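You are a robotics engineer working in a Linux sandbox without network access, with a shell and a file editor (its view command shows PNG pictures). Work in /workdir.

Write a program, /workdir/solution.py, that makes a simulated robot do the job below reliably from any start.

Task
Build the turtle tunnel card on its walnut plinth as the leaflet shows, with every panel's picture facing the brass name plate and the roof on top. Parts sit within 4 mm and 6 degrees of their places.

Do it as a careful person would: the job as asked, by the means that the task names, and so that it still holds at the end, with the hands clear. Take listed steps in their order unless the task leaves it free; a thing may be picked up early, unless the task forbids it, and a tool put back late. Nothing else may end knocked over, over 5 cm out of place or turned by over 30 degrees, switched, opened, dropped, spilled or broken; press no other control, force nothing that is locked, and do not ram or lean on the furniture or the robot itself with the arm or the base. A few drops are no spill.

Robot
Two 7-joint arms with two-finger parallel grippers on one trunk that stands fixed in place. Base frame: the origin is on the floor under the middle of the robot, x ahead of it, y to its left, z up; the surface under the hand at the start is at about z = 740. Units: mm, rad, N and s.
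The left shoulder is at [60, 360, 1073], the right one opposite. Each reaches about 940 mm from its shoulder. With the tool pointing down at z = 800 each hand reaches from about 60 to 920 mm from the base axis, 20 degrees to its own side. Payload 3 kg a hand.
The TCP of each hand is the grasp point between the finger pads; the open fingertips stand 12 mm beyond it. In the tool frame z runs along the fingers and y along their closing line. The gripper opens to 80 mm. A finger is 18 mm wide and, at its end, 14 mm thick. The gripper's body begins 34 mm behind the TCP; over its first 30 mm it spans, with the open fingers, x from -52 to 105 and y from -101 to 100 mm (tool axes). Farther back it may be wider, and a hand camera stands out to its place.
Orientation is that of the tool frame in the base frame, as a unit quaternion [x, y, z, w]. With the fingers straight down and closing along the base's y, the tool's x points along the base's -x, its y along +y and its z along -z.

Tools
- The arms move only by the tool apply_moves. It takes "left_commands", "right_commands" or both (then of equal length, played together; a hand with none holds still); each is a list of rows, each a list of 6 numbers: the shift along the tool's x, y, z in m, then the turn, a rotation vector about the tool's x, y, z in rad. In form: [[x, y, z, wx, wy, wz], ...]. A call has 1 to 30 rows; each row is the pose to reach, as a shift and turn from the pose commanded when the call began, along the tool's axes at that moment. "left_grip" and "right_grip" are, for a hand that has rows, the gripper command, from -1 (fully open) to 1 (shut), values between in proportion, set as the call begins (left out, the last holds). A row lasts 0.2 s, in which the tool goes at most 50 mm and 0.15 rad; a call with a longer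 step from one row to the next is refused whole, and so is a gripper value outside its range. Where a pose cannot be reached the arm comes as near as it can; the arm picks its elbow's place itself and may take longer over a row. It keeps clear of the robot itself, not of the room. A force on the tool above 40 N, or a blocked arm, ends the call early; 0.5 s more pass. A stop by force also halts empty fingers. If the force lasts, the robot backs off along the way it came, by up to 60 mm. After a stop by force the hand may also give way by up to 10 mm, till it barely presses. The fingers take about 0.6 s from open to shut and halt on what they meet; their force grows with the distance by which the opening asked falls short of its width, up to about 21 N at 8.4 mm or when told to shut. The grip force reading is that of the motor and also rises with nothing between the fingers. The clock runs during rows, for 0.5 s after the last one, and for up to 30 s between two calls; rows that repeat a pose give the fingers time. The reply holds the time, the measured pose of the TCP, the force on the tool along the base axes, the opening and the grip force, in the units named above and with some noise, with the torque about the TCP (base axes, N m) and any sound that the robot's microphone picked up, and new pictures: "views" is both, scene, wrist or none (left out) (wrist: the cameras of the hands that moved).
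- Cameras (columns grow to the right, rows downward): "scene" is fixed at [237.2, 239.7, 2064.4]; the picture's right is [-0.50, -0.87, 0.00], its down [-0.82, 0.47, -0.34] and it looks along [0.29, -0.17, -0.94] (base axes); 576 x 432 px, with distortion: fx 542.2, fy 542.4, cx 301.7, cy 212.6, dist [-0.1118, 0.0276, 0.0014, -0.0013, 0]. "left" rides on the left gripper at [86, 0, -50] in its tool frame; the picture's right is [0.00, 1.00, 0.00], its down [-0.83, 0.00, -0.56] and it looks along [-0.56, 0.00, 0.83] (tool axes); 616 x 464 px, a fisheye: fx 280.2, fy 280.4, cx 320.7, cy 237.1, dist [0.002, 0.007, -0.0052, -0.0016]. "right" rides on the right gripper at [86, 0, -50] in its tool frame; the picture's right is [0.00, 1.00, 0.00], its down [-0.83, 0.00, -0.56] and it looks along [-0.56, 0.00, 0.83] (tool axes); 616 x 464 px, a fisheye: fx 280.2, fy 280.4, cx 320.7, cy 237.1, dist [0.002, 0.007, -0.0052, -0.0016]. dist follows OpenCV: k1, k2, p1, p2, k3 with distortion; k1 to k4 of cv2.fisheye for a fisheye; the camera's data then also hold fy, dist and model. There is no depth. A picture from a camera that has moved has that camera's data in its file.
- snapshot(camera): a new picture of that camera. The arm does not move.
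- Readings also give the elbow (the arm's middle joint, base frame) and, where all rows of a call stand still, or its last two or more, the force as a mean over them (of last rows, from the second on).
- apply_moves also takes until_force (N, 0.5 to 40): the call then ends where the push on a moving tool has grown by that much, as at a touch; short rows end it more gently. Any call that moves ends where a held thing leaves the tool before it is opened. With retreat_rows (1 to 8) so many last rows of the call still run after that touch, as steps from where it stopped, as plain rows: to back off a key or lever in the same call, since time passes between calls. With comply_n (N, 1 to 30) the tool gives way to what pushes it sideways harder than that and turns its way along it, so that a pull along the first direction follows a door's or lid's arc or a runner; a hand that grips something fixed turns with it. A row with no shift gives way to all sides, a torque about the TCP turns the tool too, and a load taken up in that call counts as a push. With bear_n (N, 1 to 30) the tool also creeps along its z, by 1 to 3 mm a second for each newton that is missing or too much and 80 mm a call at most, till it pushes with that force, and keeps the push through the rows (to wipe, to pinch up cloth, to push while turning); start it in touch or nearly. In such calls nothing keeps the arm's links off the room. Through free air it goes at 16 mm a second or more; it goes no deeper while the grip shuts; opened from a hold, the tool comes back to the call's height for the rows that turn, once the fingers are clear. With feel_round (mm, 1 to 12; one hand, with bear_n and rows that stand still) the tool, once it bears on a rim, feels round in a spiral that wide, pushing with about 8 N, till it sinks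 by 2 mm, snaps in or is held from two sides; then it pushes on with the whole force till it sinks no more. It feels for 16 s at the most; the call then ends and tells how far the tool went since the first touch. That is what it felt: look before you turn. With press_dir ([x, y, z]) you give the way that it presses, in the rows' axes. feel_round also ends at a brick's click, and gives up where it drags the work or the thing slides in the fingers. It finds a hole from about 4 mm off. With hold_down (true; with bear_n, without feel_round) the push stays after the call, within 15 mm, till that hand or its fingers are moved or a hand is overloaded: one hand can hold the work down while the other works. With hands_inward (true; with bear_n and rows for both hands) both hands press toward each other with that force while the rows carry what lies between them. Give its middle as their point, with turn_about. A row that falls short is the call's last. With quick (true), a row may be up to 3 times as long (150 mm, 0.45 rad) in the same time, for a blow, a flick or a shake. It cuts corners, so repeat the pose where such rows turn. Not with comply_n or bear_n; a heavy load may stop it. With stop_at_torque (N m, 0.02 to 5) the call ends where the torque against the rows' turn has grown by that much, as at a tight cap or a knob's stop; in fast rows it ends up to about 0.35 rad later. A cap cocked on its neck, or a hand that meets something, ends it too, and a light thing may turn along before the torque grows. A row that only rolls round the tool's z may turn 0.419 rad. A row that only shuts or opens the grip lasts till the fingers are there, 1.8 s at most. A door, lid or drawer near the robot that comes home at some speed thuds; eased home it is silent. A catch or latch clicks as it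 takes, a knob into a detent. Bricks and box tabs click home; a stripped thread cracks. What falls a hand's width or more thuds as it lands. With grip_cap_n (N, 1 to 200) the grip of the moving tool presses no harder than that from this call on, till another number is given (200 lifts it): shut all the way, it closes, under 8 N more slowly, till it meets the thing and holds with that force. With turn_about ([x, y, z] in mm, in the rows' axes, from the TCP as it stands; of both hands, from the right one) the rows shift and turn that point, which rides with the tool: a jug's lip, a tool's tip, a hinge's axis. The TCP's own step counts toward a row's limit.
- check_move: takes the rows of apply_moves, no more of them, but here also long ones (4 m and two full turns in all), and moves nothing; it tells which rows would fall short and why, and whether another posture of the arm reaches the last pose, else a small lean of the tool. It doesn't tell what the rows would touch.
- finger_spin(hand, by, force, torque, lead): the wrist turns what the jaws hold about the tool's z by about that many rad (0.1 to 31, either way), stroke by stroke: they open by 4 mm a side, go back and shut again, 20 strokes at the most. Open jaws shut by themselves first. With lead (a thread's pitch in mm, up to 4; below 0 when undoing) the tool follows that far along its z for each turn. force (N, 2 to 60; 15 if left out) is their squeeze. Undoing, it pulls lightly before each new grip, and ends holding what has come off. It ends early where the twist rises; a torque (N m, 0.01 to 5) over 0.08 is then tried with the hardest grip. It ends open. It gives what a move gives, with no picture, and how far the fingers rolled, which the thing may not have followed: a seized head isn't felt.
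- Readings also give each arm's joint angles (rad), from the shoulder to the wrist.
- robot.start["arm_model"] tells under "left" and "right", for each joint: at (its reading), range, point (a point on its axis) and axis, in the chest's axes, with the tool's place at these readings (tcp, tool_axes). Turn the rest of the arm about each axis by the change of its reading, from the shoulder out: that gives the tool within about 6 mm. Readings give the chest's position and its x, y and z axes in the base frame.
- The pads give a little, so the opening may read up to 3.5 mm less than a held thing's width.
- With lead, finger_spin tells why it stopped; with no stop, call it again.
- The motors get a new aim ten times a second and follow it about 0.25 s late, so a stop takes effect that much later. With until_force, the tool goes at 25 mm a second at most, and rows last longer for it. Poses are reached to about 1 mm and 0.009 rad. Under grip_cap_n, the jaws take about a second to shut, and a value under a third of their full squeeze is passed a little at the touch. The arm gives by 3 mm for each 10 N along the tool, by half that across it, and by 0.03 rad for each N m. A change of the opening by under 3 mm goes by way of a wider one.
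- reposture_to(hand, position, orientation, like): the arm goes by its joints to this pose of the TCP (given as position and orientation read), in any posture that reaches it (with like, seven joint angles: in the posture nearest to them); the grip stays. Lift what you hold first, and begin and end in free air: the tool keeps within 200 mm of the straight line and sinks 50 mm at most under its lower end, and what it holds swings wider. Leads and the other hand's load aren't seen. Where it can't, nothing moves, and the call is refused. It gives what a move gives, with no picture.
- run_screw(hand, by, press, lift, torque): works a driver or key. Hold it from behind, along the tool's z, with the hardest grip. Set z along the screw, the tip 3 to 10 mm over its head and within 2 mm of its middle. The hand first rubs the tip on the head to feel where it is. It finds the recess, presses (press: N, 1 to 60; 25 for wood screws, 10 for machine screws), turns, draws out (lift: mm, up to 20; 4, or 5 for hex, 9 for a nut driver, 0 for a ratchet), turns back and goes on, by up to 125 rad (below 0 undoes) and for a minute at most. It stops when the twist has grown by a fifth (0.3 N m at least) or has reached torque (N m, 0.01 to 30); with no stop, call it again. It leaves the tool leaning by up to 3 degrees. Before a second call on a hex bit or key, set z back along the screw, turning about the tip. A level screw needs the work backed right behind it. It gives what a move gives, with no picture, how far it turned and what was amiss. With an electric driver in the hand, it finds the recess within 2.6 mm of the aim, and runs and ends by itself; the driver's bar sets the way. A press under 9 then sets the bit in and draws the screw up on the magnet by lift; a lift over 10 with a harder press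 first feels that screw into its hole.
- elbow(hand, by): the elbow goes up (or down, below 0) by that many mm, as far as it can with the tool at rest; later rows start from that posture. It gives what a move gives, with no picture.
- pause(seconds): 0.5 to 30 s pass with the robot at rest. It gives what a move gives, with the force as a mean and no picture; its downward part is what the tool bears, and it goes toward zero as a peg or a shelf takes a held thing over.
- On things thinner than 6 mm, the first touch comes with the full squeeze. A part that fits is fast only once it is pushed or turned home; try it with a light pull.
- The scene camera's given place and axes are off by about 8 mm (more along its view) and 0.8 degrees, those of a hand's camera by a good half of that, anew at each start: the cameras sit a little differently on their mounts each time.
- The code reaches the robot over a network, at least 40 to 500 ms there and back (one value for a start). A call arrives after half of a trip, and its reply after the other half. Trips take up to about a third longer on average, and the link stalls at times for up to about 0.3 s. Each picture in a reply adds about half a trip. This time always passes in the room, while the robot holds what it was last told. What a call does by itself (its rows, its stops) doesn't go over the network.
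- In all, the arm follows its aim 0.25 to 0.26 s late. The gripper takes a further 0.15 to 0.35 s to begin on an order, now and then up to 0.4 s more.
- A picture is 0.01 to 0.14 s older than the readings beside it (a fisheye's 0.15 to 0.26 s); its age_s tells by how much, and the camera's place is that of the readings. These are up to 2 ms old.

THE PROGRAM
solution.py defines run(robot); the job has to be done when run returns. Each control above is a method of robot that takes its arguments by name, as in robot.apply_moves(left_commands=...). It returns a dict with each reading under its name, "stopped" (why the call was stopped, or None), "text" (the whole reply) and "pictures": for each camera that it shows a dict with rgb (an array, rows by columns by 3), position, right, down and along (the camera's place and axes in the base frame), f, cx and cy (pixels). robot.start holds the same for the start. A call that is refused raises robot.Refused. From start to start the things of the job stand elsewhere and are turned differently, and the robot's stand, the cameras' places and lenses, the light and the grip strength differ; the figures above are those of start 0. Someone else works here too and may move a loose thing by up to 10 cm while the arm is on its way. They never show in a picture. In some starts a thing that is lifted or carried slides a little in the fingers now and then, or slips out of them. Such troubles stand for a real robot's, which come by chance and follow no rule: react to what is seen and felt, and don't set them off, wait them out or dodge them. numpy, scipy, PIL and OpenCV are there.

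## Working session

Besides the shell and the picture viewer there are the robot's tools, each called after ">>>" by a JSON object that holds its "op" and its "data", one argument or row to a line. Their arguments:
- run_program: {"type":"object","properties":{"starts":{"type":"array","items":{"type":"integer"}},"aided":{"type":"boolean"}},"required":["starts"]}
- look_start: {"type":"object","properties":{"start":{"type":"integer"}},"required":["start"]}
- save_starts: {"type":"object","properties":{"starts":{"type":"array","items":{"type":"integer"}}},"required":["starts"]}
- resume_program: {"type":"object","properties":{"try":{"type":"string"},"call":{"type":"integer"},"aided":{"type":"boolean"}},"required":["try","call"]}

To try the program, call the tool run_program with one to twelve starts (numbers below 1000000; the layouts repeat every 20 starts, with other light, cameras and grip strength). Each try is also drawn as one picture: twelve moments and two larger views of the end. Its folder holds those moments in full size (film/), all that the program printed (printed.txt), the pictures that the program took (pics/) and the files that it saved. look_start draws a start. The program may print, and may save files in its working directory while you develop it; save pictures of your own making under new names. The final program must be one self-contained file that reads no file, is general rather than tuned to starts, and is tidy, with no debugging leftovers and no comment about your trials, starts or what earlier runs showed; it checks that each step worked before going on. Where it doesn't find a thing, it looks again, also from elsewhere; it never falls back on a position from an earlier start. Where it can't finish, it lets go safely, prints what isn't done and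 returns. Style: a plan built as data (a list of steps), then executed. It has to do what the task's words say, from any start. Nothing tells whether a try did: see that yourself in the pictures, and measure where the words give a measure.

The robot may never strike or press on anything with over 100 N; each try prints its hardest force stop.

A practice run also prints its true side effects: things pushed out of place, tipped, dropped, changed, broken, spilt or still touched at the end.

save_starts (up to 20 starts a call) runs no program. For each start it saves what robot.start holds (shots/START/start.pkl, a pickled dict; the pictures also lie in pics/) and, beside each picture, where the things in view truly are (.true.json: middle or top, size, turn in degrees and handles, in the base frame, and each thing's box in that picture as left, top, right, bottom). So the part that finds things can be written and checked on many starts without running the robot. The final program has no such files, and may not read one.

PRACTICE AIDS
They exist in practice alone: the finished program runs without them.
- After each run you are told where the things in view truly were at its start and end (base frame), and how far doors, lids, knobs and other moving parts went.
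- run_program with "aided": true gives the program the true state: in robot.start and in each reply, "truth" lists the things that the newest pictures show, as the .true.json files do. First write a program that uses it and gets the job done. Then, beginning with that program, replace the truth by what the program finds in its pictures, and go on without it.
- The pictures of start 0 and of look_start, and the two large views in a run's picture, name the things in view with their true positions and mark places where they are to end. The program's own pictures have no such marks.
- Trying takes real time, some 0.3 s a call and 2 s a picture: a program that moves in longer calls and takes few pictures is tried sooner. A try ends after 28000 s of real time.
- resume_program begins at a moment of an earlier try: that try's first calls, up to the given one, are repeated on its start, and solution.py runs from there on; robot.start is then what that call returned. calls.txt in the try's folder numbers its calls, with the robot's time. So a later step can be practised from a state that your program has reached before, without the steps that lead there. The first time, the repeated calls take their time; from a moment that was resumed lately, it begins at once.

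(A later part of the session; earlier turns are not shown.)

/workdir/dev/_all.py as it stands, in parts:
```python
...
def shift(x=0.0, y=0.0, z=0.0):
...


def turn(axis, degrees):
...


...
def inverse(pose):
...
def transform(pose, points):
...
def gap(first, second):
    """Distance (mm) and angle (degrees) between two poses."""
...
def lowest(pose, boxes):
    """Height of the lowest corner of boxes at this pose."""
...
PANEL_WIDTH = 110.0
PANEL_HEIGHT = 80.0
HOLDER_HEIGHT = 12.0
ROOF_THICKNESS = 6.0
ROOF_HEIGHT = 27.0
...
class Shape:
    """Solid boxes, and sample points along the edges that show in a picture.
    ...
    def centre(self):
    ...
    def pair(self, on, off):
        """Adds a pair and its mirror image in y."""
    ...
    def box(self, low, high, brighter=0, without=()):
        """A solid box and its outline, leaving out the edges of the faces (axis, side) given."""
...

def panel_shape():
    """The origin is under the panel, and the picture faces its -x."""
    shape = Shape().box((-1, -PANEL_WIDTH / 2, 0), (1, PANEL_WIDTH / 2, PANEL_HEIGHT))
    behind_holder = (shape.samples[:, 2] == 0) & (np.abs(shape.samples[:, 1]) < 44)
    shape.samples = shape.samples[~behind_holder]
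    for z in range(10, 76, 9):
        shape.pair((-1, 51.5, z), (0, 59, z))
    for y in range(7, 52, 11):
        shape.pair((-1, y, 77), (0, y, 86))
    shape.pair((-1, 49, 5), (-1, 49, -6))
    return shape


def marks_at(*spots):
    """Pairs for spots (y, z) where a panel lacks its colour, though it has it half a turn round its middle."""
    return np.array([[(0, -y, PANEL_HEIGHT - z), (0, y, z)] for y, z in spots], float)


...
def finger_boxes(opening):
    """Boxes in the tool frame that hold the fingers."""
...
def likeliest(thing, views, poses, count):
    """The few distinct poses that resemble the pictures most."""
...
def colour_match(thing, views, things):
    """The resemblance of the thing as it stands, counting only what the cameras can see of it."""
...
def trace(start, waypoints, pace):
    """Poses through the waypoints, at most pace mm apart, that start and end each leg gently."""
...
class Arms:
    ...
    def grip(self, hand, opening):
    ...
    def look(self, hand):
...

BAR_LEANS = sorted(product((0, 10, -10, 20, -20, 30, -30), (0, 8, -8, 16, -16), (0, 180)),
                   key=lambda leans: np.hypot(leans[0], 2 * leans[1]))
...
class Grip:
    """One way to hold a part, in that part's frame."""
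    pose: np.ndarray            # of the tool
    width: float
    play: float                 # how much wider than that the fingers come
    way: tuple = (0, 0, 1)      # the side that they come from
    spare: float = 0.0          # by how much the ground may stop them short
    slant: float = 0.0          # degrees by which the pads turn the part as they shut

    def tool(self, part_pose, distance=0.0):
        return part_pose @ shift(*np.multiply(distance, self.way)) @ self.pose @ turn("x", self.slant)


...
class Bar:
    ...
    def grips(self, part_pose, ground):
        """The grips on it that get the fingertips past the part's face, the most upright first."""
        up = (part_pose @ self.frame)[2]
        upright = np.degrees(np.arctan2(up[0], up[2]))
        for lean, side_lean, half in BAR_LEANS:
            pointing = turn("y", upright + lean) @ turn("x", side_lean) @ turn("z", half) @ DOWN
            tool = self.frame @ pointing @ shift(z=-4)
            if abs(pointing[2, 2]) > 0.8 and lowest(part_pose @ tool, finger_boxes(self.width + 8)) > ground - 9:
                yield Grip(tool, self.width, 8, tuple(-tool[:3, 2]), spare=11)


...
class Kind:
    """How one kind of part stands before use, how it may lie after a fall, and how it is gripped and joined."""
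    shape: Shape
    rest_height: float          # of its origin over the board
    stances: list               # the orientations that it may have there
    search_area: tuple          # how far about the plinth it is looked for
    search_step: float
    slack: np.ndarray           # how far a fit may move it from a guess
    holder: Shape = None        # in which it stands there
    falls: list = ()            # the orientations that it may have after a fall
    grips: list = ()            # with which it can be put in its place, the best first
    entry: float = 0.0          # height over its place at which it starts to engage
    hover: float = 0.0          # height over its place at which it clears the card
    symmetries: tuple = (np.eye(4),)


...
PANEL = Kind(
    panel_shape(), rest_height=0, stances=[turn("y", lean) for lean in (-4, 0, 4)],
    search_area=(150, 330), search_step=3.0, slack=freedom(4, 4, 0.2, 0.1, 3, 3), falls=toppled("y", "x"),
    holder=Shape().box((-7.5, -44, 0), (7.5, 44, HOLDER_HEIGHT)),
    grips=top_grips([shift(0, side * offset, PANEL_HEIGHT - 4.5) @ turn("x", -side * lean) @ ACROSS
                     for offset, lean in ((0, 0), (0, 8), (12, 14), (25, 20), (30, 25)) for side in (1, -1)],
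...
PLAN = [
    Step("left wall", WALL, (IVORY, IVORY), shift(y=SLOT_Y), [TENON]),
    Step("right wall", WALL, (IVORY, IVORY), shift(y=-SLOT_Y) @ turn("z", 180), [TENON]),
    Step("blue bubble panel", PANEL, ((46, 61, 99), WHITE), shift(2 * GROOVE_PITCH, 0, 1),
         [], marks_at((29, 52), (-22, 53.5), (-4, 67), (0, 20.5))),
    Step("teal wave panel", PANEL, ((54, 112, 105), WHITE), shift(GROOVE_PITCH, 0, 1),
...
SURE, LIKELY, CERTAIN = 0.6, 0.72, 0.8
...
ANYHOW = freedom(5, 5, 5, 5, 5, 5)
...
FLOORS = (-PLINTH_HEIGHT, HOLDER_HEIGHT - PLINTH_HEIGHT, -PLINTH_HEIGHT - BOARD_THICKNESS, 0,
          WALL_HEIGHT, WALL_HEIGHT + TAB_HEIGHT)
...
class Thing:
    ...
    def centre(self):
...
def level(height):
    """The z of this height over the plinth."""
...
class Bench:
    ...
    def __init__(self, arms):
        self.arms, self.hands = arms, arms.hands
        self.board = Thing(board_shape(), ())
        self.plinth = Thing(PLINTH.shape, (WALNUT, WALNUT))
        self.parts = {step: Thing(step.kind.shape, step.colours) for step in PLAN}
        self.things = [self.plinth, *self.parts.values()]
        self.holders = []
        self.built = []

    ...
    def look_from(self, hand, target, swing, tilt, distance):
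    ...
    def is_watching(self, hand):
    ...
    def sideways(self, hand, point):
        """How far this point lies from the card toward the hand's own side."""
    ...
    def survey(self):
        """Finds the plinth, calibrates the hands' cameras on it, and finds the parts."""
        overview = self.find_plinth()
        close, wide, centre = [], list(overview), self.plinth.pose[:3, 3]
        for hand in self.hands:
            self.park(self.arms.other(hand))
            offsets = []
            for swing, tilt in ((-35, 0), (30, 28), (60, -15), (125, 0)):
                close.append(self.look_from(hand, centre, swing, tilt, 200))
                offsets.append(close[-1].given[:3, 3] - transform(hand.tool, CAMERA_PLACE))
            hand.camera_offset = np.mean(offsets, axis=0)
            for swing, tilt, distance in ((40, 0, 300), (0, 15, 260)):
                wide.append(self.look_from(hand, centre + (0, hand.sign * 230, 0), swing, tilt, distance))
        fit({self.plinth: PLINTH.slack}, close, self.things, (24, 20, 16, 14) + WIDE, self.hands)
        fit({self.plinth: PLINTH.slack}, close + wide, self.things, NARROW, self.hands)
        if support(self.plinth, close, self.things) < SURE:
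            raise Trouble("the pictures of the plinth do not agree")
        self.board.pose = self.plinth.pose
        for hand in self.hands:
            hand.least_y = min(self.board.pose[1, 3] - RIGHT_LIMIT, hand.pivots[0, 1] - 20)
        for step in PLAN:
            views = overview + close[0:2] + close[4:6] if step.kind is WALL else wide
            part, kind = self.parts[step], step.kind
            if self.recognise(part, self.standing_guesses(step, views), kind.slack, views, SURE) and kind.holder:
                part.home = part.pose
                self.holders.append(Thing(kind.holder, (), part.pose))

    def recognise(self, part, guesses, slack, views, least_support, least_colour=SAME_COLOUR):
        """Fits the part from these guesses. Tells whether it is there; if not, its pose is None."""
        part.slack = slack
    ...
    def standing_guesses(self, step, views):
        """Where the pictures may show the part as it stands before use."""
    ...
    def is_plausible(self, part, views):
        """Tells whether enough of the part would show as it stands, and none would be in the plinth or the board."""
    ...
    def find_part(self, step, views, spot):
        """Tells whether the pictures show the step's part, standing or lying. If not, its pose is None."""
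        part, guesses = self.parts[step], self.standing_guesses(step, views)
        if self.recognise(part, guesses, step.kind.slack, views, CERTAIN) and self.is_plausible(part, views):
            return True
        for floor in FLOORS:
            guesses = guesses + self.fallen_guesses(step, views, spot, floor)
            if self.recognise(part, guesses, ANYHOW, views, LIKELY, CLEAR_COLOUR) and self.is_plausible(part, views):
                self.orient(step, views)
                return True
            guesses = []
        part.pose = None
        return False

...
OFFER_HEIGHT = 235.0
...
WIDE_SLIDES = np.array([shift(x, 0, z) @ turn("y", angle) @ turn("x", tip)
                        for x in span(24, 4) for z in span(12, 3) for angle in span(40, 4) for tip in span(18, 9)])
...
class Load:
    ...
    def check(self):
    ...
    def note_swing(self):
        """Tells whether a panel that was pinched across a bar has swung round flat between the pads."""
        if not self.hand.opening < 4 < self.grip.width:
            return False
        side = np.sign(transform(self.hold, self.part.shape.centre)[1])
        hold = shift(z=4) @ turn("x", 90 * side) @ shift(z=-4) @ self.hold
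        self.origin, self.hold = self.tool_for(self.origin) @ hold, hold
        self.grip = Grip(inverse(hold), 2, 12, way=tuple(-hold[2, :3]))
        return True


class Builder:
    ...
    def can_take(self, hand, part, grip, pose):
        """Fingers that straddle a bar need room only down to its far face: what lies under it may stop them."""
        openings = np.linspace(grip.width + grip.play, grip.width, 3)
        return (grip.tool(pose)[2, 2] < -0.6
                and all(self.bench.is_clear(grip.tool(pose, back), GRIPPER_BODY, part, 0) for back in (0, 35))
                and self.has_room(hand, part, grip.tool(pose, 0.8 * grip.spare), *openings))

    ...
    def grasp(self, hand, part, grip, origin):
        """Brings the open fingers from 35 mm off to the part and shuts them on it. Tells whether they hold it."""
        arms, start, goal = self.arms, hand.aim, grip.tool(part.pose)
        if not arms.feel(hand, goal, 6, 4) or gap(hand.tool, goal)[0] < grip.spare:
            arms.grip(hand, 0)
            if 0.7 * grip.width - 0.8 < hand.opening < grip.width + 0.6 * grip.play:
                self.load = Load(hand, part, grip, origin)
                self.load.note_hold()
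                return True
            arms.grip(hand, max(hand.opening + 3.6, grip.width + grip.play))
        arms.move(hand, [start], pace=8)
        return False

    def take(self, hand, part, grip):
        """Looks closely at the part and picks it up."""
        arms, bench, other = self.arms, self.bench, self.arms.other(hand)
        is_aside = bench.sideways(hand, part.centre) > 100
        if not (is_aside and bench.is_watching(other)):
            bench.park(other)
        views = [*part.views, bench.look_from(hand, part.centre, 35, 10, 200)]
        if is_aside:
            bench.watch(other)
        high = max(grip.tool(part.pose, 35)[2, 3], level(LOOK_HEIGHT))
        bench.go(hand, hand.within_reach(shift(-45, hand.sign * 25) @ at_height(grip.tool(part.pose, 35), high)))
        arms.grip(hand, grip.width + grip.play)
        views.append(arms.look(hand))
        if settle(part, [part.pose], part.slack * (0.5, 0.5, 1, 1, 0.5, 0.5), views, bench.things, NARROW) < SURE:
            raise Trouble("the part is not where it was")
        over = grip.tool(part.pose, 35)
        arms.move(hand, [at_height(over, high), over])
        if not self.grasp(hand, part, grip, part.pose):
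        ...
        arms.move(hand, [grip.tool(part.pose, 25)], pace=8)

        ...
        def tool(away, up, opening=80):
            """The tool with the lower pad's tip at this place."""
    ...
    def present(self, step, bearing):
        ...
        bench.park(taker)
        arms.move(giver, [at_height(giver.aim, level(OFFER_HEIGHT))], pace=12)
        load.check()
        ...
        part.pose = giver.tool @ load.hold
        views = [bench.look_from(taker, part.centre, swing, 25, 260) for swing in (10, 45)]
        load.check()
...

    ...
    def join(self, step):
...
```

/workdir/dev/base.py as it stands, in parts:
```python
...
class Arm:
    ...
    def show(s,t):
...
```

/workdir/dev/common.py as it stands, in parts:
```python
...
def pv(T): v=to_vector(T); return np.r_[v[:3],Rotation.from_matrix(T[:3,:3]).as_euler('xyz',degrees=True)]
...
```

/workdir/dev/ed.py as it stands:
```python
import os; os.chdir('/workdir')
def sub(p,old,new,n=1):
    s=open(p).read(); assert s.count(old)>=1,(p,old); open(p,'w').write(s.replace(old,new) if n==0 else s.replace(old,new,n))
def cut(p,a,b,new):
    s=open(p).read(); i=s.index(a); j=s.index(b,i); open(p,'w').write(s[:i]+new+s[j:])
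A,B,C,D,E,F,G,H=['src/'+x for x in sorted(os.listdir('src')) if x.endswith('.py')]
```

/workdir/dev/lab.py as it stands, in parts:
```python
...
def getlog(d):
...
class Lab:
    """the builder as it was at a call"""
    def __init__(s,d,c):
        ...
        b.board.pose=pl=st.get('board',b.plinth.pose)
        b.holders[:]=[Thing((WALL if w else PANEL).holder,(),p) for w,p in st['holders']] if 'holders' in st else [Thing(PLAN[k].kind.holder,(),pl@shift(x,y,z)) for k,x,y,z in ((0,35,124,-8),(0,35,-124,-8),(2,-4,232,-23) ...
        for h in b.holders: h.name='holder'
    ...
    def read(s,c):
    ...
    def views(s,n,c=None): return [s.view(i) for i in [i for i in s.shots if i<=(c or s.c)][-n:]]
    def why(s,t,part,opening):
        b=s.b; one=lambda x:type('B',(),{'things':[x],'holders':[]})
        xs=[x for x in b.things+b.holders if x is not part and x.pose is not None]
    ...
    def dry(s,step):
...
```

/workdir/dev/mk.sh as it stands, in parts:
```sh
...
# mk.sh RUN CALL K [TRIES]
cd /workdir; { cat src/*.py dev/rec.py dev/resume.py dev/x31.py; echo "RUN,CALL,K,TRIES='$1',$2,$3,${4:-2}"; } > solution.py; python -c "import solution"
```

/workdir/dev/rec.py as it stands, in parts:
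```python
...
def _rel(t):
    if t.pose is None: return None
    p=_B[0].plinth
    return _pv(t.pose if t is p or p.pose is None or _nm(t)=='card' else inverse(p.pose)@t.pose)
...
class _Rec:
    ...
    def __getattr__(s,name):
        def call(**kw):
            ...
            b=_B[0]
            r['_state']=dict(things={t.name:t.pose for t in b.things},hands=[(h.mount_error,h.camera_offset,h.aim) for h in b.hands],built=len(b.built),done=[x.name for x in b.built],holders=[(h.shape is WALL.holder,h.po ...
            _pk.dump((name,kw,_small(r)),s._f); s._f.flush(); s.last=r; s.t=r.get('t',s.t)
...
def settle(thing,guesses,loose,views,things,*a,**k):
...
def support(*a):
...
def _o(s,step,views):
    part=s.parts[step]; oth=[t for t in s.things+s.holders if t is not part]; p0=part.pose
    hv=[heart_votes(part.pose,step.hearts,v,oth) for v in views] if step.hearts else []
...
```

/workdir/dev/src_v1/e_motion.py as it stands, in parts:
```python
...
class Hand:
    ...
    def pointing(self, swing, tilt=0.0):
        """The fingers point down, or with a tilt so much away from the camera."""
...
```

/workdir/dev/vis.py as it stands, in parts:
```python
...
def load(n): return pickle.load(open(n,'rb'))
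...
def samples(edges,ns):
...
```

View /tmp/a.png

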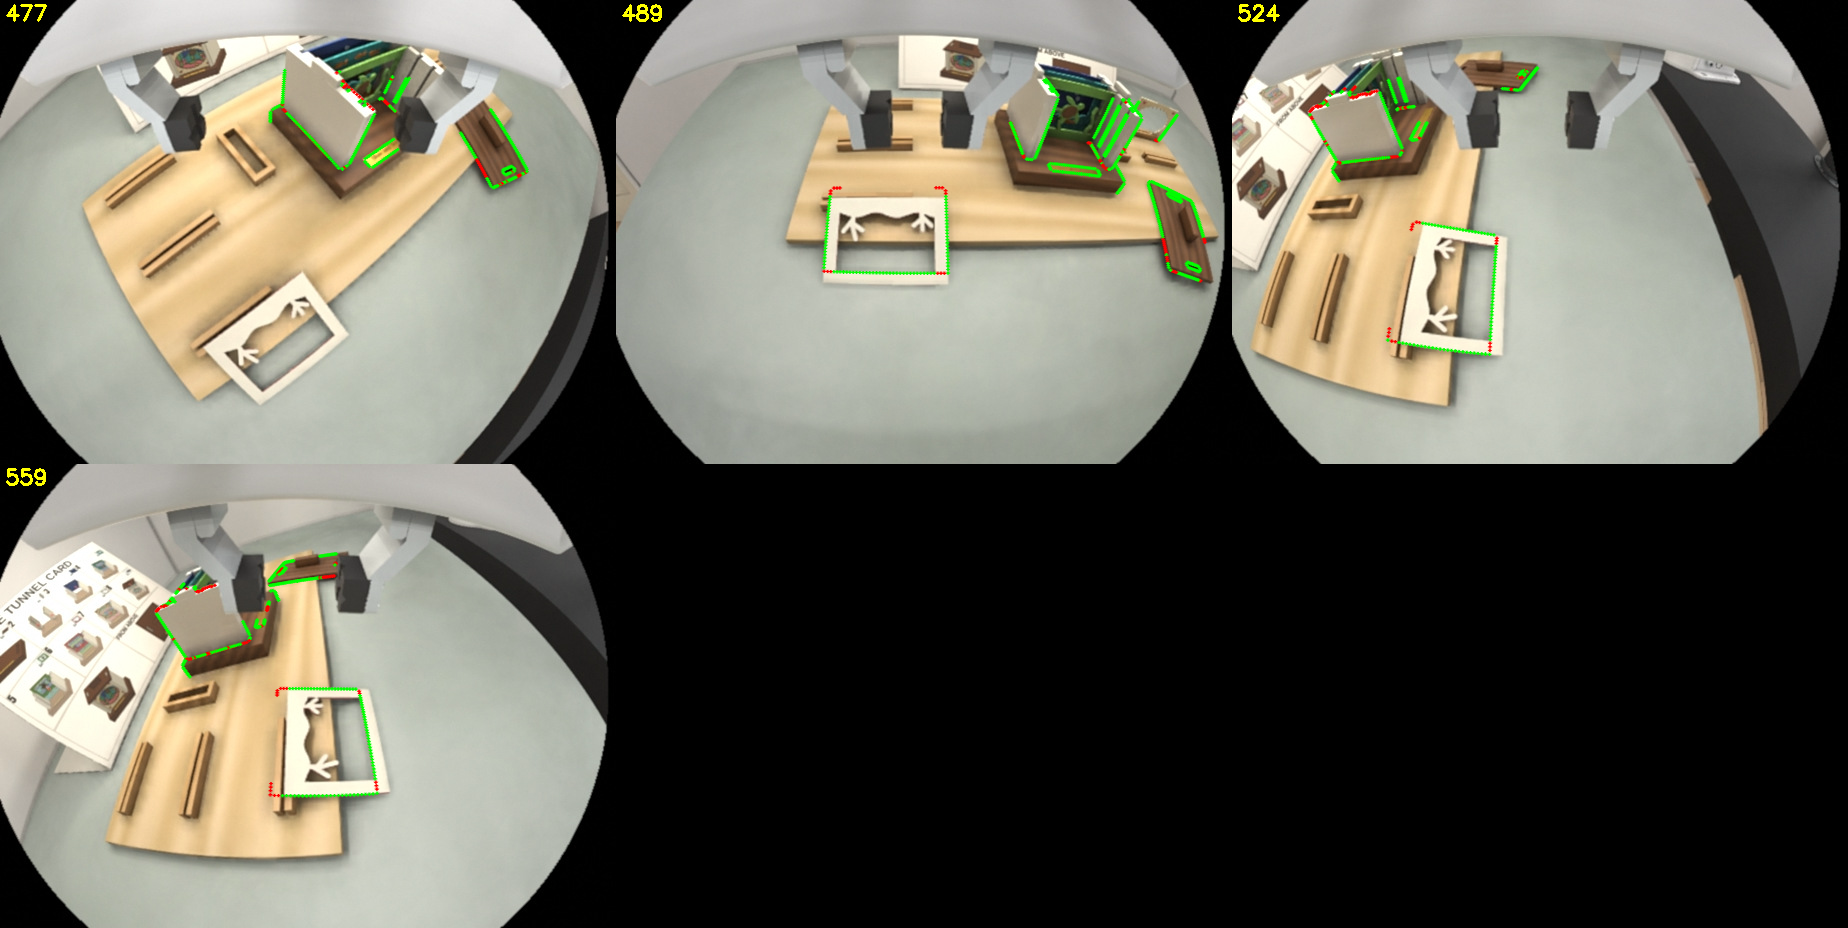

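View /tmp/m.png

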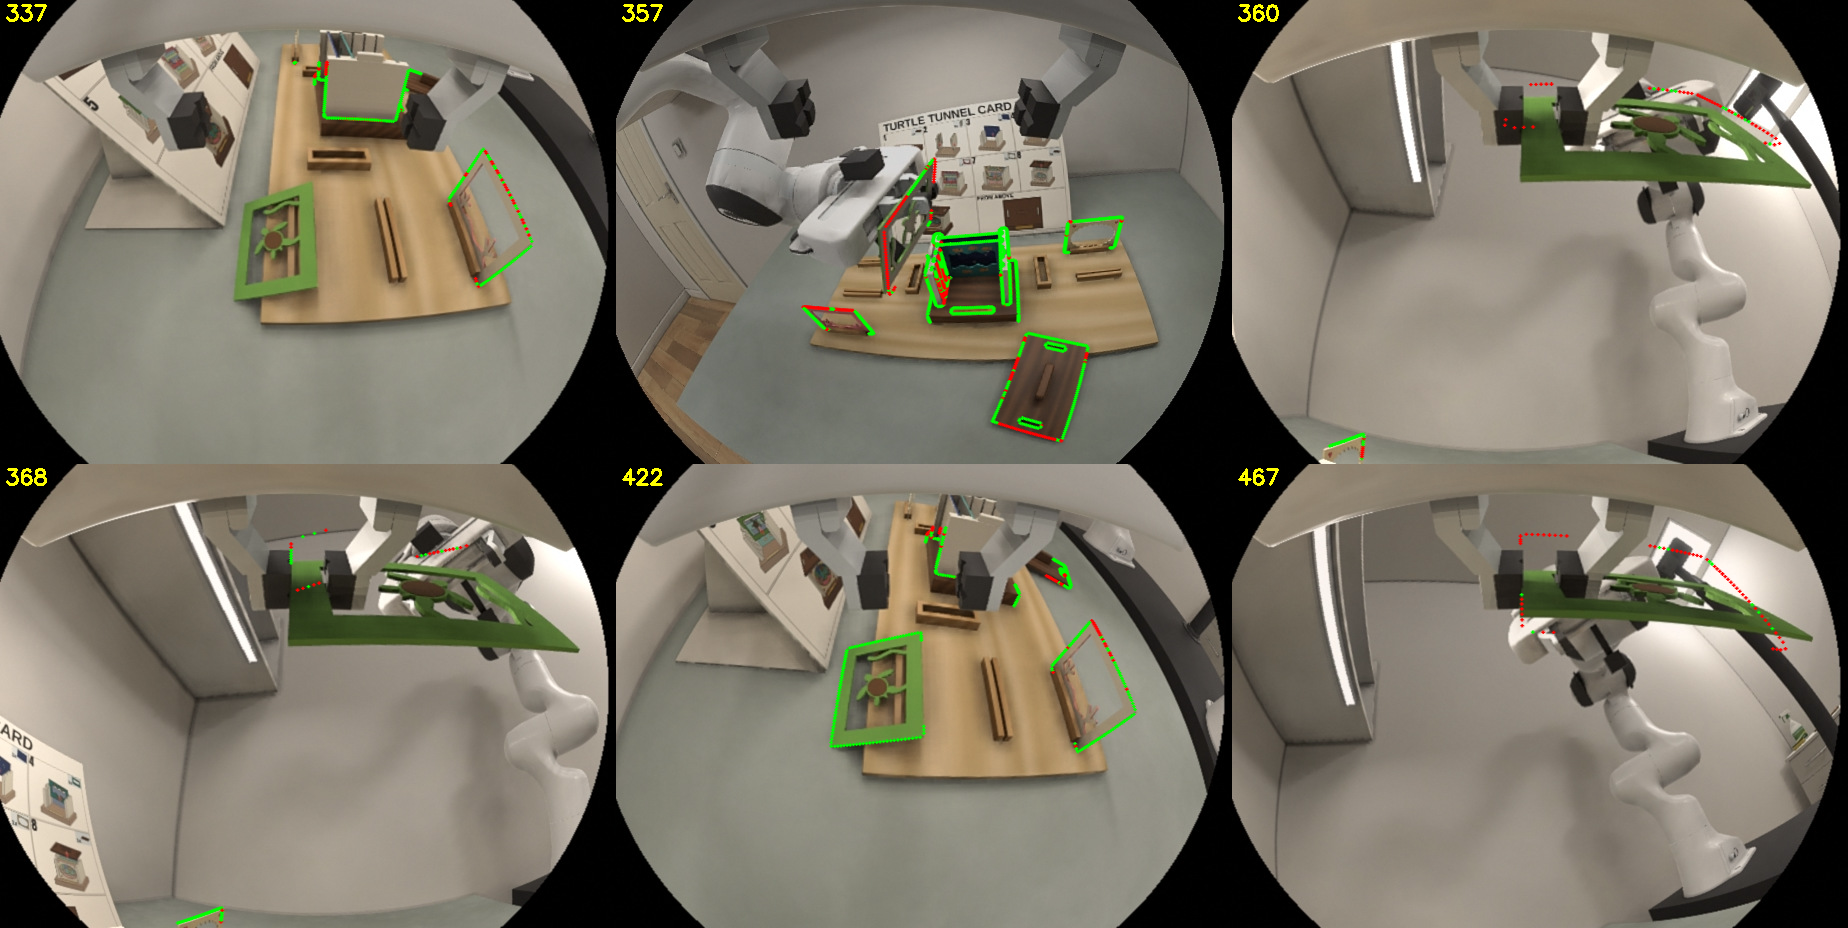

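```bash
cd /workdir/dev; cat > t66.py <<'E'
from lab import *
import re
for d in sys.argv[1:]:
    log=getlog(d); ls=open(f'/workdir/runs/{d}/trace.txt').read().split('\n')
    for l in ls:
        m=re.match(r'== (\w+) .*panel \[(\d+) .*?\] (\w+) \[(.*)\] 8$',l)
        if not m: continue
        c=int(m[2]); sd=m[3]; i=next((i for i in range(c,min(c+14,len(log))) if log[i][1].get(sd+'_grip')==1),None)
        if i is None: continue
        L=Lab(d,i-1); step=next(s for s in PLAN if s.name.startswith(m[1])); part=L.b.parts[step]; L.read(i); h=L.b.hands[sd=='right']
        g=np.array(m[4].split(),float); hold=inverse(h.tool)@part.pose; bar=transform(hold,(0,g[1],g[2]))
        t0=log[i][2]['t']; ws=[(round(r['t']-t0),r[sd+'_gripper_width']) for n,k,r in log[i:i+11] if sd+'_gripper_width' in r and n!='snapshot']
        j=next((int(re.match(r' *\[(\d+)',x)[1]) for x in ls if 'orient' in x and i<int(re.match(r' *\[(\d+)',x)[1])<i+16),None); ch=''
        if j: L2=Lab(d,j); h2=inverse(L2.b.hands[sd=='right'].tool)@L2.b.parts[step].pose; ch=(pv(h2@inverse(hold))[3:].round(),transform(h2,(0,g[1],g[2])).round())
        print(d[-2:],m[1][:4],g[1:3].round(),'bar',bar.round(),'tilt',round(np.degrees(np.arcsin(hold[1,0]))),round(np.degrees(np.arcsin(hold[0,0]))),'F',log[i][2][sd+'_grip_force'],' '.join(f'{w}' for t,w in ws),*ch)
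E
timeout 500 python t66.py 068_start3{0,1,2,3} 070_start{35,39,41,43}
```

```text
30 teal [46. 46.] bar [-1. -0.  5.] tilt 0 4 F 42.7 13.7 13.7 13.7 13.7 13.7 13.7 13.7 13.7 13.7 13.7 13.7 [ 1. -1. -0.] [-1. -1.  4.]
30 gree [48. 41.] bar [0. 0. 7.] tilt 0 0 F 42.4 12.2 12.2 12.2 12.2 12.2 12.1 12.1 12.1 12.1 12.1 [-0. -1. -0.] [-1.  0.  6.]
30 crea [45. 40.] bar [-0. -1.  5.] tilt 0 0 F 43.0 18.7 18.7 18.7 18.7 18.7 18.7 18.7 18.7 18.7 18.7 18.7 [-0. -1.  0.] [-1.  0.  3.]
31 teal [45. 45.] bar [-1. -0.  9.] tilt 8 14 F 28.7 14.3 14.3 14.3 14.3 14.3 14.3 14.3 14.3 14.3 14.3 [-0. -1.  2.] [-2. -2.  7.]
31 pink [-29.  70.] bar [ 1.  0. 11.] tilt 0 -11 F 28.9 18.0 18.0 18.0 18.0 18.0 18.0 18.0 18.0 18.0 [ 1.  1. -0.] [ 0. -1. 10.]
31 crea [44. 41.] bar [-0. -0.  9.] tilt 8 -1 F 29.0 18.9 18.9 18.9 18.9 18.9 18.9 18.9 18.9 18.9 18.9 [-0. -1.  0.] [-0.  0.  8.]
32 teal [-46.  45.] bar [ 1. -1.  7.] tilt 0 9 F 34.9 17.5 17.5 17.5 17.5 17.5 17.5 17.5 17.5 17.5 17.5 [-0. -0. -0.] [-1. -0.  7.]
32 gree [48. 41.] bar [-0. -1.  6.] tilt 0 1 F 34.6 11.9 11.9 11.8 11.8 11.8 11.8 11.8 11.8 11.8 11.8 [ 0. -1.  0.] [-2.  0.  5.]
32 crea [45. 41.] bar [ 0. -0.  4.] tilt 0 0 F 35.1 18.9 18.9 18.9 18.9 18.9 18.9 18.9 18.9 18.9 18.9 18.9 [ 0. -0.  0.] [-1.  0.  4.]
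33 teal [46. 45.] bar [-1. -0.  7.] tilt 0 9 F 24.5 14.5 14.5 14.5 14.5 0.5 4.1 4.1 39.8 39.8 39.8 80.0
33 teal [-46.  45.] bar [-0. -1.  6.] tilt 0 10 F 25.8 17.6 17.6 17.6 17.6 0.2 3.8 3.8 40.2 40.2 40.2 80.0
33 gree [48. 41.] bar [-1.  0.  4.] tilt 0 0 F 24.7 12.3 12.3 12.3 1.2 1.2 1.2 1.2 1.2 1.2 1.2
33 gree [32. 70.] bar [-1.  0. 12.] tilt 0 13 F 25.5 18.1 18.1 18.1 18.1 18.1 18.1 18.1 18.1 18.1 18.1 [ 2. -0.  1.] [-1. -2. 11.]
33 crea [45. 40.] bar [2. 0. 6.] tilt 0 -7 F 24.8 19.3 19.3 19.6 19.6 19.6 19.2 19.2 19.2 19.2 19.2 [-179.    2. -180.] [2. 0. 5.]
35 gree [48. 41.] bar [-1. -0.  7.] tilt 0 0 F 43.8 12.1 12.1 12.1 12.1 12.1 12.1 12.1 12.1 12.1 12.1 [-0. -1. -0.] [-1. -0.  6.]
35 crea [45. 41.] bar [-0. -0.  4.] tilt 0 0 F 44.5 19.0 19.0 19.0 19.0 19.0 19.0 19.0 19.0 19.0 [ 0.  0. -0.] [ 0. -1.  3.]
39 teal [-46.  46.] bar [-1.  2.  2.] tilt 0 4 F 37.0 17.4 17.4 17.4 17.4 17.4 17.3 17.3 17.4 17.4 17.4 [-0.  1. -0.] [-5. -0.  1.]
39 gree [48. 41.] bar [ 0. -1.  7.] tilt 0 0 F 36.8 12.1 12.1 12.1 12.1 12.1 12.1 12.1 12.1 12.1 12.1 [ 0. -0. -0.] [-0. -0.  5.]
39 pink [ 9. 10.] bar [ 1. -0. 15.] tilt 0 -10 F 28.5 0.0 29.1 29.1 29.1 29.1 29.1 29.1 80.1 80.1 80.1
39 crea [45. 40.] bar [1. 1. 3.] tilt 0 0 F 37.0 19.0 19.0 19.0 19.0 0.3 4.0 4.0 40.1 40.1 40.1 79.9
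39 crea [-45.  41.] bar [-0.  0.  4.] tilt 0 0 F 37.6 19.0 19.0 19.0 19.0 19.0 19.0 19.0 19.0 19.0 19.0 [-0. -0.  0.] [-2. -0.  5.]
41 teal [46. 45.] bar [-0.  0.  8.] tilt 0 8 F 28.0 14.4 14.4 14.4 14.4 14.4 14.4 14.4 14.4 14.4 14.4 [-1. -1.  0.] [-2. -2.  5.]
41 gree [48. 40.] bar [1. 1. 8.] tilt 0 16 F 28.3 12.6 12.6 12.6 12.6 12.6 12.6 12.6 12.6 12.6
41 gree [48. 39.] bar [-0. -0.  7.] tilt 0 25 F 29.0 12.1 12.1 12.1 12.1 12.1 12.1 12.1 12.1 12.1
41 pink [-50.  46.] bar [-1. -0.  9.] tilt 0 13 F 28.3 10.2 10.2 10.2 10.2 10.2 10.2 10.2 10.2 [ 0. -0. -0.] [-3. -0.  8.]
41 crea [44. 41.] bar [-0. -1. 10.] tilt 8 -1 F 27.9 19.1 19.1 19.1 19.1 19.1 19.1 19.1 19.1 19.1 19.1 [ 0. -1.  0.] [-1. -1.  8.]
43 gree [48. 41.] bar [ 0. -0.  6.] tilt 0 1 F 27.6 12.1 12.3 12.3 0.1 3.7 3.7 40.2 40.2 80.1 80.1 80.1
43 gree [32. 70.] bar [ 1.  1. 12.] tilt 0 -10 F 27.8 18.2 18.2 18.2 18.2 18.2 18.2 18.2 18.2 18.2 [-0. -0.  0.] [ 0.  1. 12.]
43 crea [45. 41.] bar [-0. -0.  4.] tilt 0 0 F 28.5 19.0 19.0 19.0 19.0 19.0 19.0 19.0 19.0 19.0 19.0 [-0. -0. -0.] [-0.  0.  3.]
```

```bash
cd /workdir/dev; cat > e73.py <<'E'
from ed import *
cut(B,'def panel_shape():','def marks_at','''def panel_shape(hidden_foot):
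    """The origin is under the panel, and the picture faces its -x. So much of its foot's middle does not show."""
    shape = Shape().box((-1, -PANEL_WIDTH / 2, 0), (1, PANEL_WIDTH / 2, PANEL_HEIGHT))
    shape.samples = shape.samples[(shape.samples[:, 2] > 0) | (np.abs(shape.samples[:, 1]) >= hidden_foot / 2)]
    for z in range(10, 76, 9):
        shape.pair((-1, 51.5, z), (0, 59, z))
    for y in range(7, 52, 11):
        shape.pair((-1, y, 77), (0, y, 86))
    for y in np.arange(49, hidden_foot / 2, -11):
        shape.pair((-1, y, 5), (-1, y, -6))
    return shape


''')
sub(B,'HOLDER_HEIGHT = 12.0\n','HOLDER_LENGTH = 88.0\nHOLDER_HEIGHT = 12.0\n')
sub(F,'''    falls: list = ()            # the orientations that it may have after a fall
''','''    falls: list = ()            # the orientations that it may have after a fall
    bare_shape: Shape = None    # with the edges that show only then
''')
sub(F,'panel_shape(), rest_height=0,','panel_shape(HOLDER_LENGTH), bare_shape=panel_shape(0), rest_height=0,')
sub(F,'(-7.5, -44, 0), (7.5, 44, HOLDER_HEIGHT)','(-7.5, -HOLDER_LENGTH / 2, 0), (7.5, HOLDER_LENGTH / 2, HOLDER_HEIGHT)')
sub(F,'''            tool = self.frame @ pointing @ shift(z=-4)
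            if abs(pointing[2, 2]) > 0.8 and lowest(part_pose @ tool, finger_boxes(self.width + 8)) > ground - 9:
                yield Grip(tool, self.width, 8, tuple(-tool[:3, 2]), spare=11)''','''            tool = self.frame @ pointing
            if abs(pointing[2, 2]) > 0.8 and lowest(part_pose @ tool, finger_boxes(self.width + 8)) > ground - 13:
                yield Grip(tool, self.width, 8, tuple(-tool[:3, 2]), spare=13)''')
sub(H,'0.8 * grip.spare','grip.spare')
sub(H,'gap(hand.tool, goal)[0] < grip.spare:','gap(hand.tool, goal)[0] < grip.spare + 1:')
sub(H,'hold = shift(z=4) @ turn("x", 90 * side) @ shift(z=-4) @ self.hold','hold = turn("x", 90 * side) @ self.hold')
cut(G,'        part, guesses = self.parts[step], self.standing_guesses(step, views)','        for floor in FLOORS','''        part, kind = self.parts[step], step.kind
        part.shape = kind.shape
        guesses = self.standing_guesses(step, views)
        if self.recognise(part, guesses, kind.slack, views, CERTAIN) and self.is_plausible(part, views):
            return True
        part.shape = kind.bare_shape or kind.shape
''')
sub(G,'self.holders = []','self.fixtures = [self.board]')
sub(G,'self.holders','self.fixtures',0)
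sub(H,'''        is_aside = bench.sideways(hand, part.centre) > 100
        if not (is_aside and bench.is_watching(other)):''','''        may_watch = grip.way == UP and bench.sideways(hand, part.centre) > 100
        if not (may_watch and bench.is_watching(other)):''')
sub(H,'        if is_aside:','        if may_watch:')
sub(F,'    way: tuple = (0, 0, 1)      # the side','    way: tuple = UP             # the side')
sub(F,'BAR_LEANS = ','UP = (0, 0, 1)\nBAR_LEANS = ')
sub(H,'level(OFFER_HEIGHT))], pace=12)','level(OFFER_HEIGHT))])')
cut(H,'''        views = [bench.look_from(taker''','''            return None
        bench.orient''','''        views = [bench.look_from(taker, part.centre, swing, 25, 260) for swing in (10, 45, 85)] + [arms.look(giver)]
        load.check()
        if load.note_swing():
            return None
        guesses = [part.pose] + likeliest(part, views, giver.tool @ WIDE_SLIDES @ load.hold, 4)
        if settle(part, guesses, ANYHOW, views, bench.things) < LIKELY:
''')
sub('dev/rec.py','s.holders','s.fixtures',0); sub('dev/rec.py','in b.holders]','in b.fixtures[1:]]',0)
sub('dev/lab.py','b.holders[:]','b.fixtures[1:]'); sub('dev/lab.py','b.holders','b.fixtures',0); sub('dev/lab.py',"'holders':[]","'fixtures':[]")
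E
python e73.py; cat > t67.py <<'E'
from lab import *
import re,time
for d in sys.argv[1:]:
    ls=open(f'/workdir/runs/{d}/trace.txt').read().split('\n'); seen=set()
    for l in ls:
        m=re.match(r' *\[(\d+)\] settle (\w+).*?\[(.*?)\] sup (\S+) col (\S+) .* c \[(.*?)\] (.*)',l)
        if not m or m[2] in('roof','left','right'): continue
        c=int(m[1]); cen=np.array(m[6].split(),float); step=next(s for s in PLAN if s.name.startswith(m[2]))
        if cen[2]<950: continue
        L=Lab(d,c); vs=L.views(3); L0=Lab(d,c-2); part=L.b.parts[step]; part.shape=PANEL.bare_shape; part.pose=p0=L0.b.parts[step].pose; tool=vs[-1].hand.tool
        G=[part.pose]+likeliest(part,vs,tool@WIDE_SLIDES@inverse(tool)@part.pose,4)
        each=[round(settle(part,[g],ANYHOW,vs,L.b.things),2) for g in G]
        s=settle(part,G,ANYHOW,vs,L.b.things); print(d[-2:],c,m[2],m[4],'->%.2f'%s,np.array(each),np.array([support(part,[v],L.b.things) for v in vs]),np.array(gap(p0,part.pose)),part.centre.round(),m[7][:26])
E
timeout 550 python t67.py 070_start41 070_start39; cat > t68.py <<'E'
# t68.py RUN:call:K ... : search again in the last four views
from lab import *
import time
for a in sys.argv[1:]:
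    d,c,k=a.split(':'); L=Lab(d,int(c)); step=PLAN[int(k)]; part=L.b.parts[step]; vs=L.views(4); part.pose=None
    tr=[t for v in vs for t in v.truth or [] if step.name.split()[0] in t['name']][-1]
    v=vs[0]; spot=transform(v.camera,(0,0,240)); t=time.time(); ok=L.b.find_part(step,vs,spot)
    print(a,ok and (part.centre.round(),round(support(part,vs,L.b.things),2),round(colour_match(part,vs,L.b.things),2)),tr['centre'],ok and L.dry(step),round(time.time()-t))
E
timeout 300 python t68.py 070_start39:481:5 070_start41:339:4 070_start43:331:4
```

```text
41 189 blue 0.87 ->0.89 [0.89 0.89 0.89 0.89 0.87] [0.98 0.98 0.68] [8.41 3.37] [ 543.   54. 1034.] [([543.0, 53.0, 1036.0], -
41 278 teal 0.89 ->0.94 [0.94 0.94 0.56 0.94 0.69] [0.97 0.97 0.87] [4.05 1.12] [ 517.   40. 1000.] [([517.0, 40.0, 1002.0], -
41 360 green 0.59 ->0.85 [0.85 0.69 0.6  0.53 0.58] [0.8  0.93 0.82] [3.78 3.02] [ 510.  100. 1011.] [([512.0, 104.0, 1008.0], 
41 368 green 0.45 ->0.90 [0.9  0.67 0.51 0.48 0.44] [0.86 0.89 0.97] [2.86 1.8 ] [ 513.   87. 1008.] [([513.0, 87.0, 1008.0], -
41 377 green 0.48 ->0.95 [0.95 0.68 0.94 0.62 0.62] [0.9  0.96 0.99] [3.34 1.64] [ 516.  120. 1008.] [([516.0, 120.0, 1008.0], 
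41 385 green 0.52 ->0.93 [0.93 0.58 0.93 0.52 0.58] [0.9  0.92 0.99] [4.3  2.06] [ 512.  104. 1007.] [([511.0, 104.0, 1009.0], 
41 467 green 0.53 ->0.92 [0.91 0.68 0.92 0.5  0.63] [0.83 0.95 0.98] [1.61 0.43] [514. 108. 996.] [([514.0, 108.0, 996.0], 1
41 475 green 0.52 ->0.80 [0.8  0.62 0.56 0.8  0.65] [0.72 0.85 0.84] [2.71 1.55] [ 517.   83. 1022.] [([517.0, 83.0, 1024.0], -
41 484 green 0.62 ->0.94 [0.94 0.74 0.7  0.7  0.69] [0.92 0.92 0.99] [2.3 0.3] [519. 124. 995.] [([519.0, 123.0, 996.0], 1
41 492 green 0.48 ->0.96 [0.88 0.67 0.67 0.85 0.96] [0.92 0.98 0.98] [1.1  0.17] [514. 108. 996.] [([514.0, 108.0, 996.0], 1
41 564 pink 0.94 ->0.88 [0.88 0.88 0.66 0.88 0.6 ] [0.87 0.93 0.81] [2.27 1.9 ] [ 510.  103. 1000.] [([510.0, 103.0, 1001.0], 
41 652 cream 0.95 ->0.93 [0.93 0.93 0.67 0.55 0.53] [0.89 0.93 0.98] [3.07 1.33] [ 518.   45. 1007.] [([518.0, 45.0, 1009.0], -
39 236 blue 0.99 ->0.98 [0.97 0.98 0.98 0.98 0.35] [0.99 1.   0.94] [3.71 8.42] [ 542.  -53. 1039.] [([540.0, -54.0, 1042.0], 
39 323 teal 0.96 ->0.98 [0.98 0.97 0.93 0.78 0.89] [0.97 0.99 0.97] [4.95 0.74] [606. -30. 998.] [([605.0, -29.0, 1001.0], 
39 411 green 0.96 ->0.96 [0.96 0.96 0.96 0.95 0.6 ] [0.99 0.97 0.9 ] [2.66 0.79] [ 600.  -26. 1008.] [([599.0, -27.0, 1009.0], 
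39 669 cream 0.87 ->0.89 [0.88 0.89 0.89 0.63 0.57] [0.92 0.87 0.88] [2.18 0.91] [ 603.  -26. 1006.] [([603.0, -26.0, 1008.0], 
070_start39:481:5 (array([501., 191., 753.]), np.float64(1.0), np.float64(0.85)) [502.0, 192.0, 753.0] ('take', 'left', 11, 8, 0.0, array([  0.  , -49.5 ,  47.  ,   0.  , -71.13,   0.  ]), 'lean', np.float64(0.0)) 8
070_start41:339:4 (array([742., 313., 757.]), np.float64(0.99), np.float64(0.74)) [742.0, 313.0, 758.0] ('take', 'left', 13, 8, 0.0, array([ 0.  , 48.5 , 41.  ,  0.  , 74.43,  0.  ]), 'lean', np.float64(10.0)) 9
070_start43:331:4 (array([722., 338., 759.]), np.float64(0.94), np.float64(0.94)) [722.0, 338.0, 759.0] ('take', 'left', 13, 8, 0.0, array([  0. ,  48.5,  41. ,   0. , -89.6,   0. ]), 'lean', np.float64(10.0)) 10
```

```bash
cd /workdir; cat src/*.py > solution.py; wc -l solution.py src/*.py; python -c "import solution"; ls runs | tail -8; nproc
```

```text
  1607 solution.py
    96 src/a_geometry.py
   160 src/b_shapes.py
   156 src/c_vision.py
    88 src/d_search.py
   219 src/e_motion.py
   151 src/f_plan.py
   310 src/g_bench.py
   427 src/h_builder.py
  3214 total
069_start34
069_start35
069_start36
069_start37
070_start35
070_start39
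070_start41
070_start43
2
```

>>> {"op": "run_program", "data": {
  "starts": [106,107,108]
}}

```text
start 106: the program ran to its end; ended at 396 s after 262 calls; force stops 0; side effects: none; picture: runs/071_start106/film.png
truly, at the start (base frame, mm): grooved side wall middle [672.0, 154.0, 805.0], turned -90.0 degrees; grooved side wall middle [672.0, -94.0, 805.0], turned 90.0 degrees; cream window panel middle [719.0, -202.0, 791.0], turned -90.0 degrees; pink coral panel middle [540.0, 262.0, 791.0], turned -90.0 degrees; green turtle panel middle [720.0, 262.0, 791.0], turned -90.0 degrees; teal wave panel middle [650.0, -202.0, 791.0], turned -90.0 degrees; blue bubble panel middle [630.0, 262.0, 791.0], turned -90.0 degrees; walnut roof middle [514.0, -170.0, 764.0], turned -41.0 degrees; walnut plinth middle [629.0, 30.0, 763.0], turned -90.0 degrees; tunnel card board middle [627.0, 30.0, 752.0], turned -90.0 degrees; tunnel card leaflet middle [892.0, 30.0, 873.0], turned -90.0 degrees
truly, at the end (base frame, mm): grooved side wall middle [638.0, 87.0, 813.0], turned -90.0 degrees; grooved side wall middle [639.0, -27.0, 813.0], turned 90.0 degrees; cream window panel middle [602.0, 29.0, 815.0], turned -90.0 degrees; pink coral panel middle [621.0, 30.0, 815.0], turned -90.0 degrees; green turtle panel middle [638.0, 30.0, 815.0], turned -90.0 degrees; teal wave panel middle [657.0, 29.0, 815.0], turned -90.0 degrees; walnut roof middle [639.0, 29.0, 870.0], turned -90.0 degrees

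start 107: the program ran to its end; ended at 392 s after 257 calls; force stops 0; side effects: none; picture: runs/071_start107/film.png
truly, at the start (base frame, mm): grooved side wall middle [672.0, 154.0, 805.0], turned -90.0 degrees; grooved side wall middle [672.0, -94.0, 805.0], turned 90.0 degrees; cream window panel middle [720.0, -202.0, 791.0], turned -90.0 degrees; pink coral panel middle [539.0, 262.0, 791.0], turned -90.0 degrees; green turtle panel middle [720.0, 262.0, 791.0], turned -90.0 degrees; teal wave panel middle [650.0, -202.0, 791.0], turned -90.0 degrees; blue bubble panel middle [630.0, 262.0, 791.0], turned -90.0 degrees; walnut roof middle [480.0, -145.0, 762.0], turned -121.0 degrees; walnut plinth middle [629.0, 30.0, 763.0], turned -90.0 degrees; tunnel card board middle [627.0, 30.0, 752.0], turned -90.0 degrees; tunnel card leaflet middle [892.0, 30.0, 873.0], turned -90.0 degrees
truly, at the end (base frame, mm): grooved side wall middle [637.0, 86.0, 813.0], turned -90.0 degrees; grooved side wall middle [637.0, -27.0, 813.0], turned 90.0 degrees; cream window panel middle [601.0, 31.0, 815.0], turned -90.0 degrees; pink coral panel middle [619.0, 30.0, 815.0], turned -90.0 degrees; green turtle panel middle [637.0, 30.0, 815.0], turned -90.0 degrees; teal wave panel middle [655.0, 31.0, 815.0], turned -90.0 degrees; walnut roof middle [636.0, 29.0, 871.0], turned -90.0 degrees

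start 108: the program ran to its end; ended at 417 s after 264 calls; force stops 0; side effects: none; picture: runs/071_start108/film.png
truly, at the start (base frame, mm): grooved side wall middle [722.0, 154.0, 805.0], turned -90.0 degrees; grooved side wall middle [722.0, -94.0, 805.0], turned 90.0 degrees; cream window panel middle [770.0, -202.0, 791.0], turned -90.0 degrees; pink coral panel middle [589.0, 262.0, 791.0], turned -90.0 degrees; green turtle panel middle [770.0, 262.0, 791.0], turned -90.0 degrees; teal wave panel middle [700.0, -202.0, 791.0], turned -90.0 degrees; blue bubble panel middle [680.0, 262.0, 791.0], turned -90.0 degrees; walnut roof middle [536.0, -164.0, 763.0], turned 136.0 degrees; walnut plinth middle [679.0, 30.0, 763.0], turned -90.0 degrees; tunnel card board middle [677.0, 30.0, 752.0], turned -90.0 degrees; tunnel card leaflet middle [942.0, 30.0, 873.0], turned -90.0 degrees
truly, at the end (base frame, mm): grooved side wall middle [687.0, 86.0, 813.0], turned -90.0 degrees; grooved side wall middle [686.0, -26.0, 813.0], turned 89.0 degrees; cream window panel middle [651.0, 30.0, 815.0], turned -91.0 degrees; pink coral panel middle [669.0, 31.0, 815.0], turned -90.0 degrees; green turtle panel middle [687.0, 30.0, 815.0], turned -91.0 degrees; teal wave panel middle [705.0, 31.0, 815.0], turned -91.0 degrees; walnut roof middle [687.0, 30.0, 870.0], turned 90.0 degrees
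```

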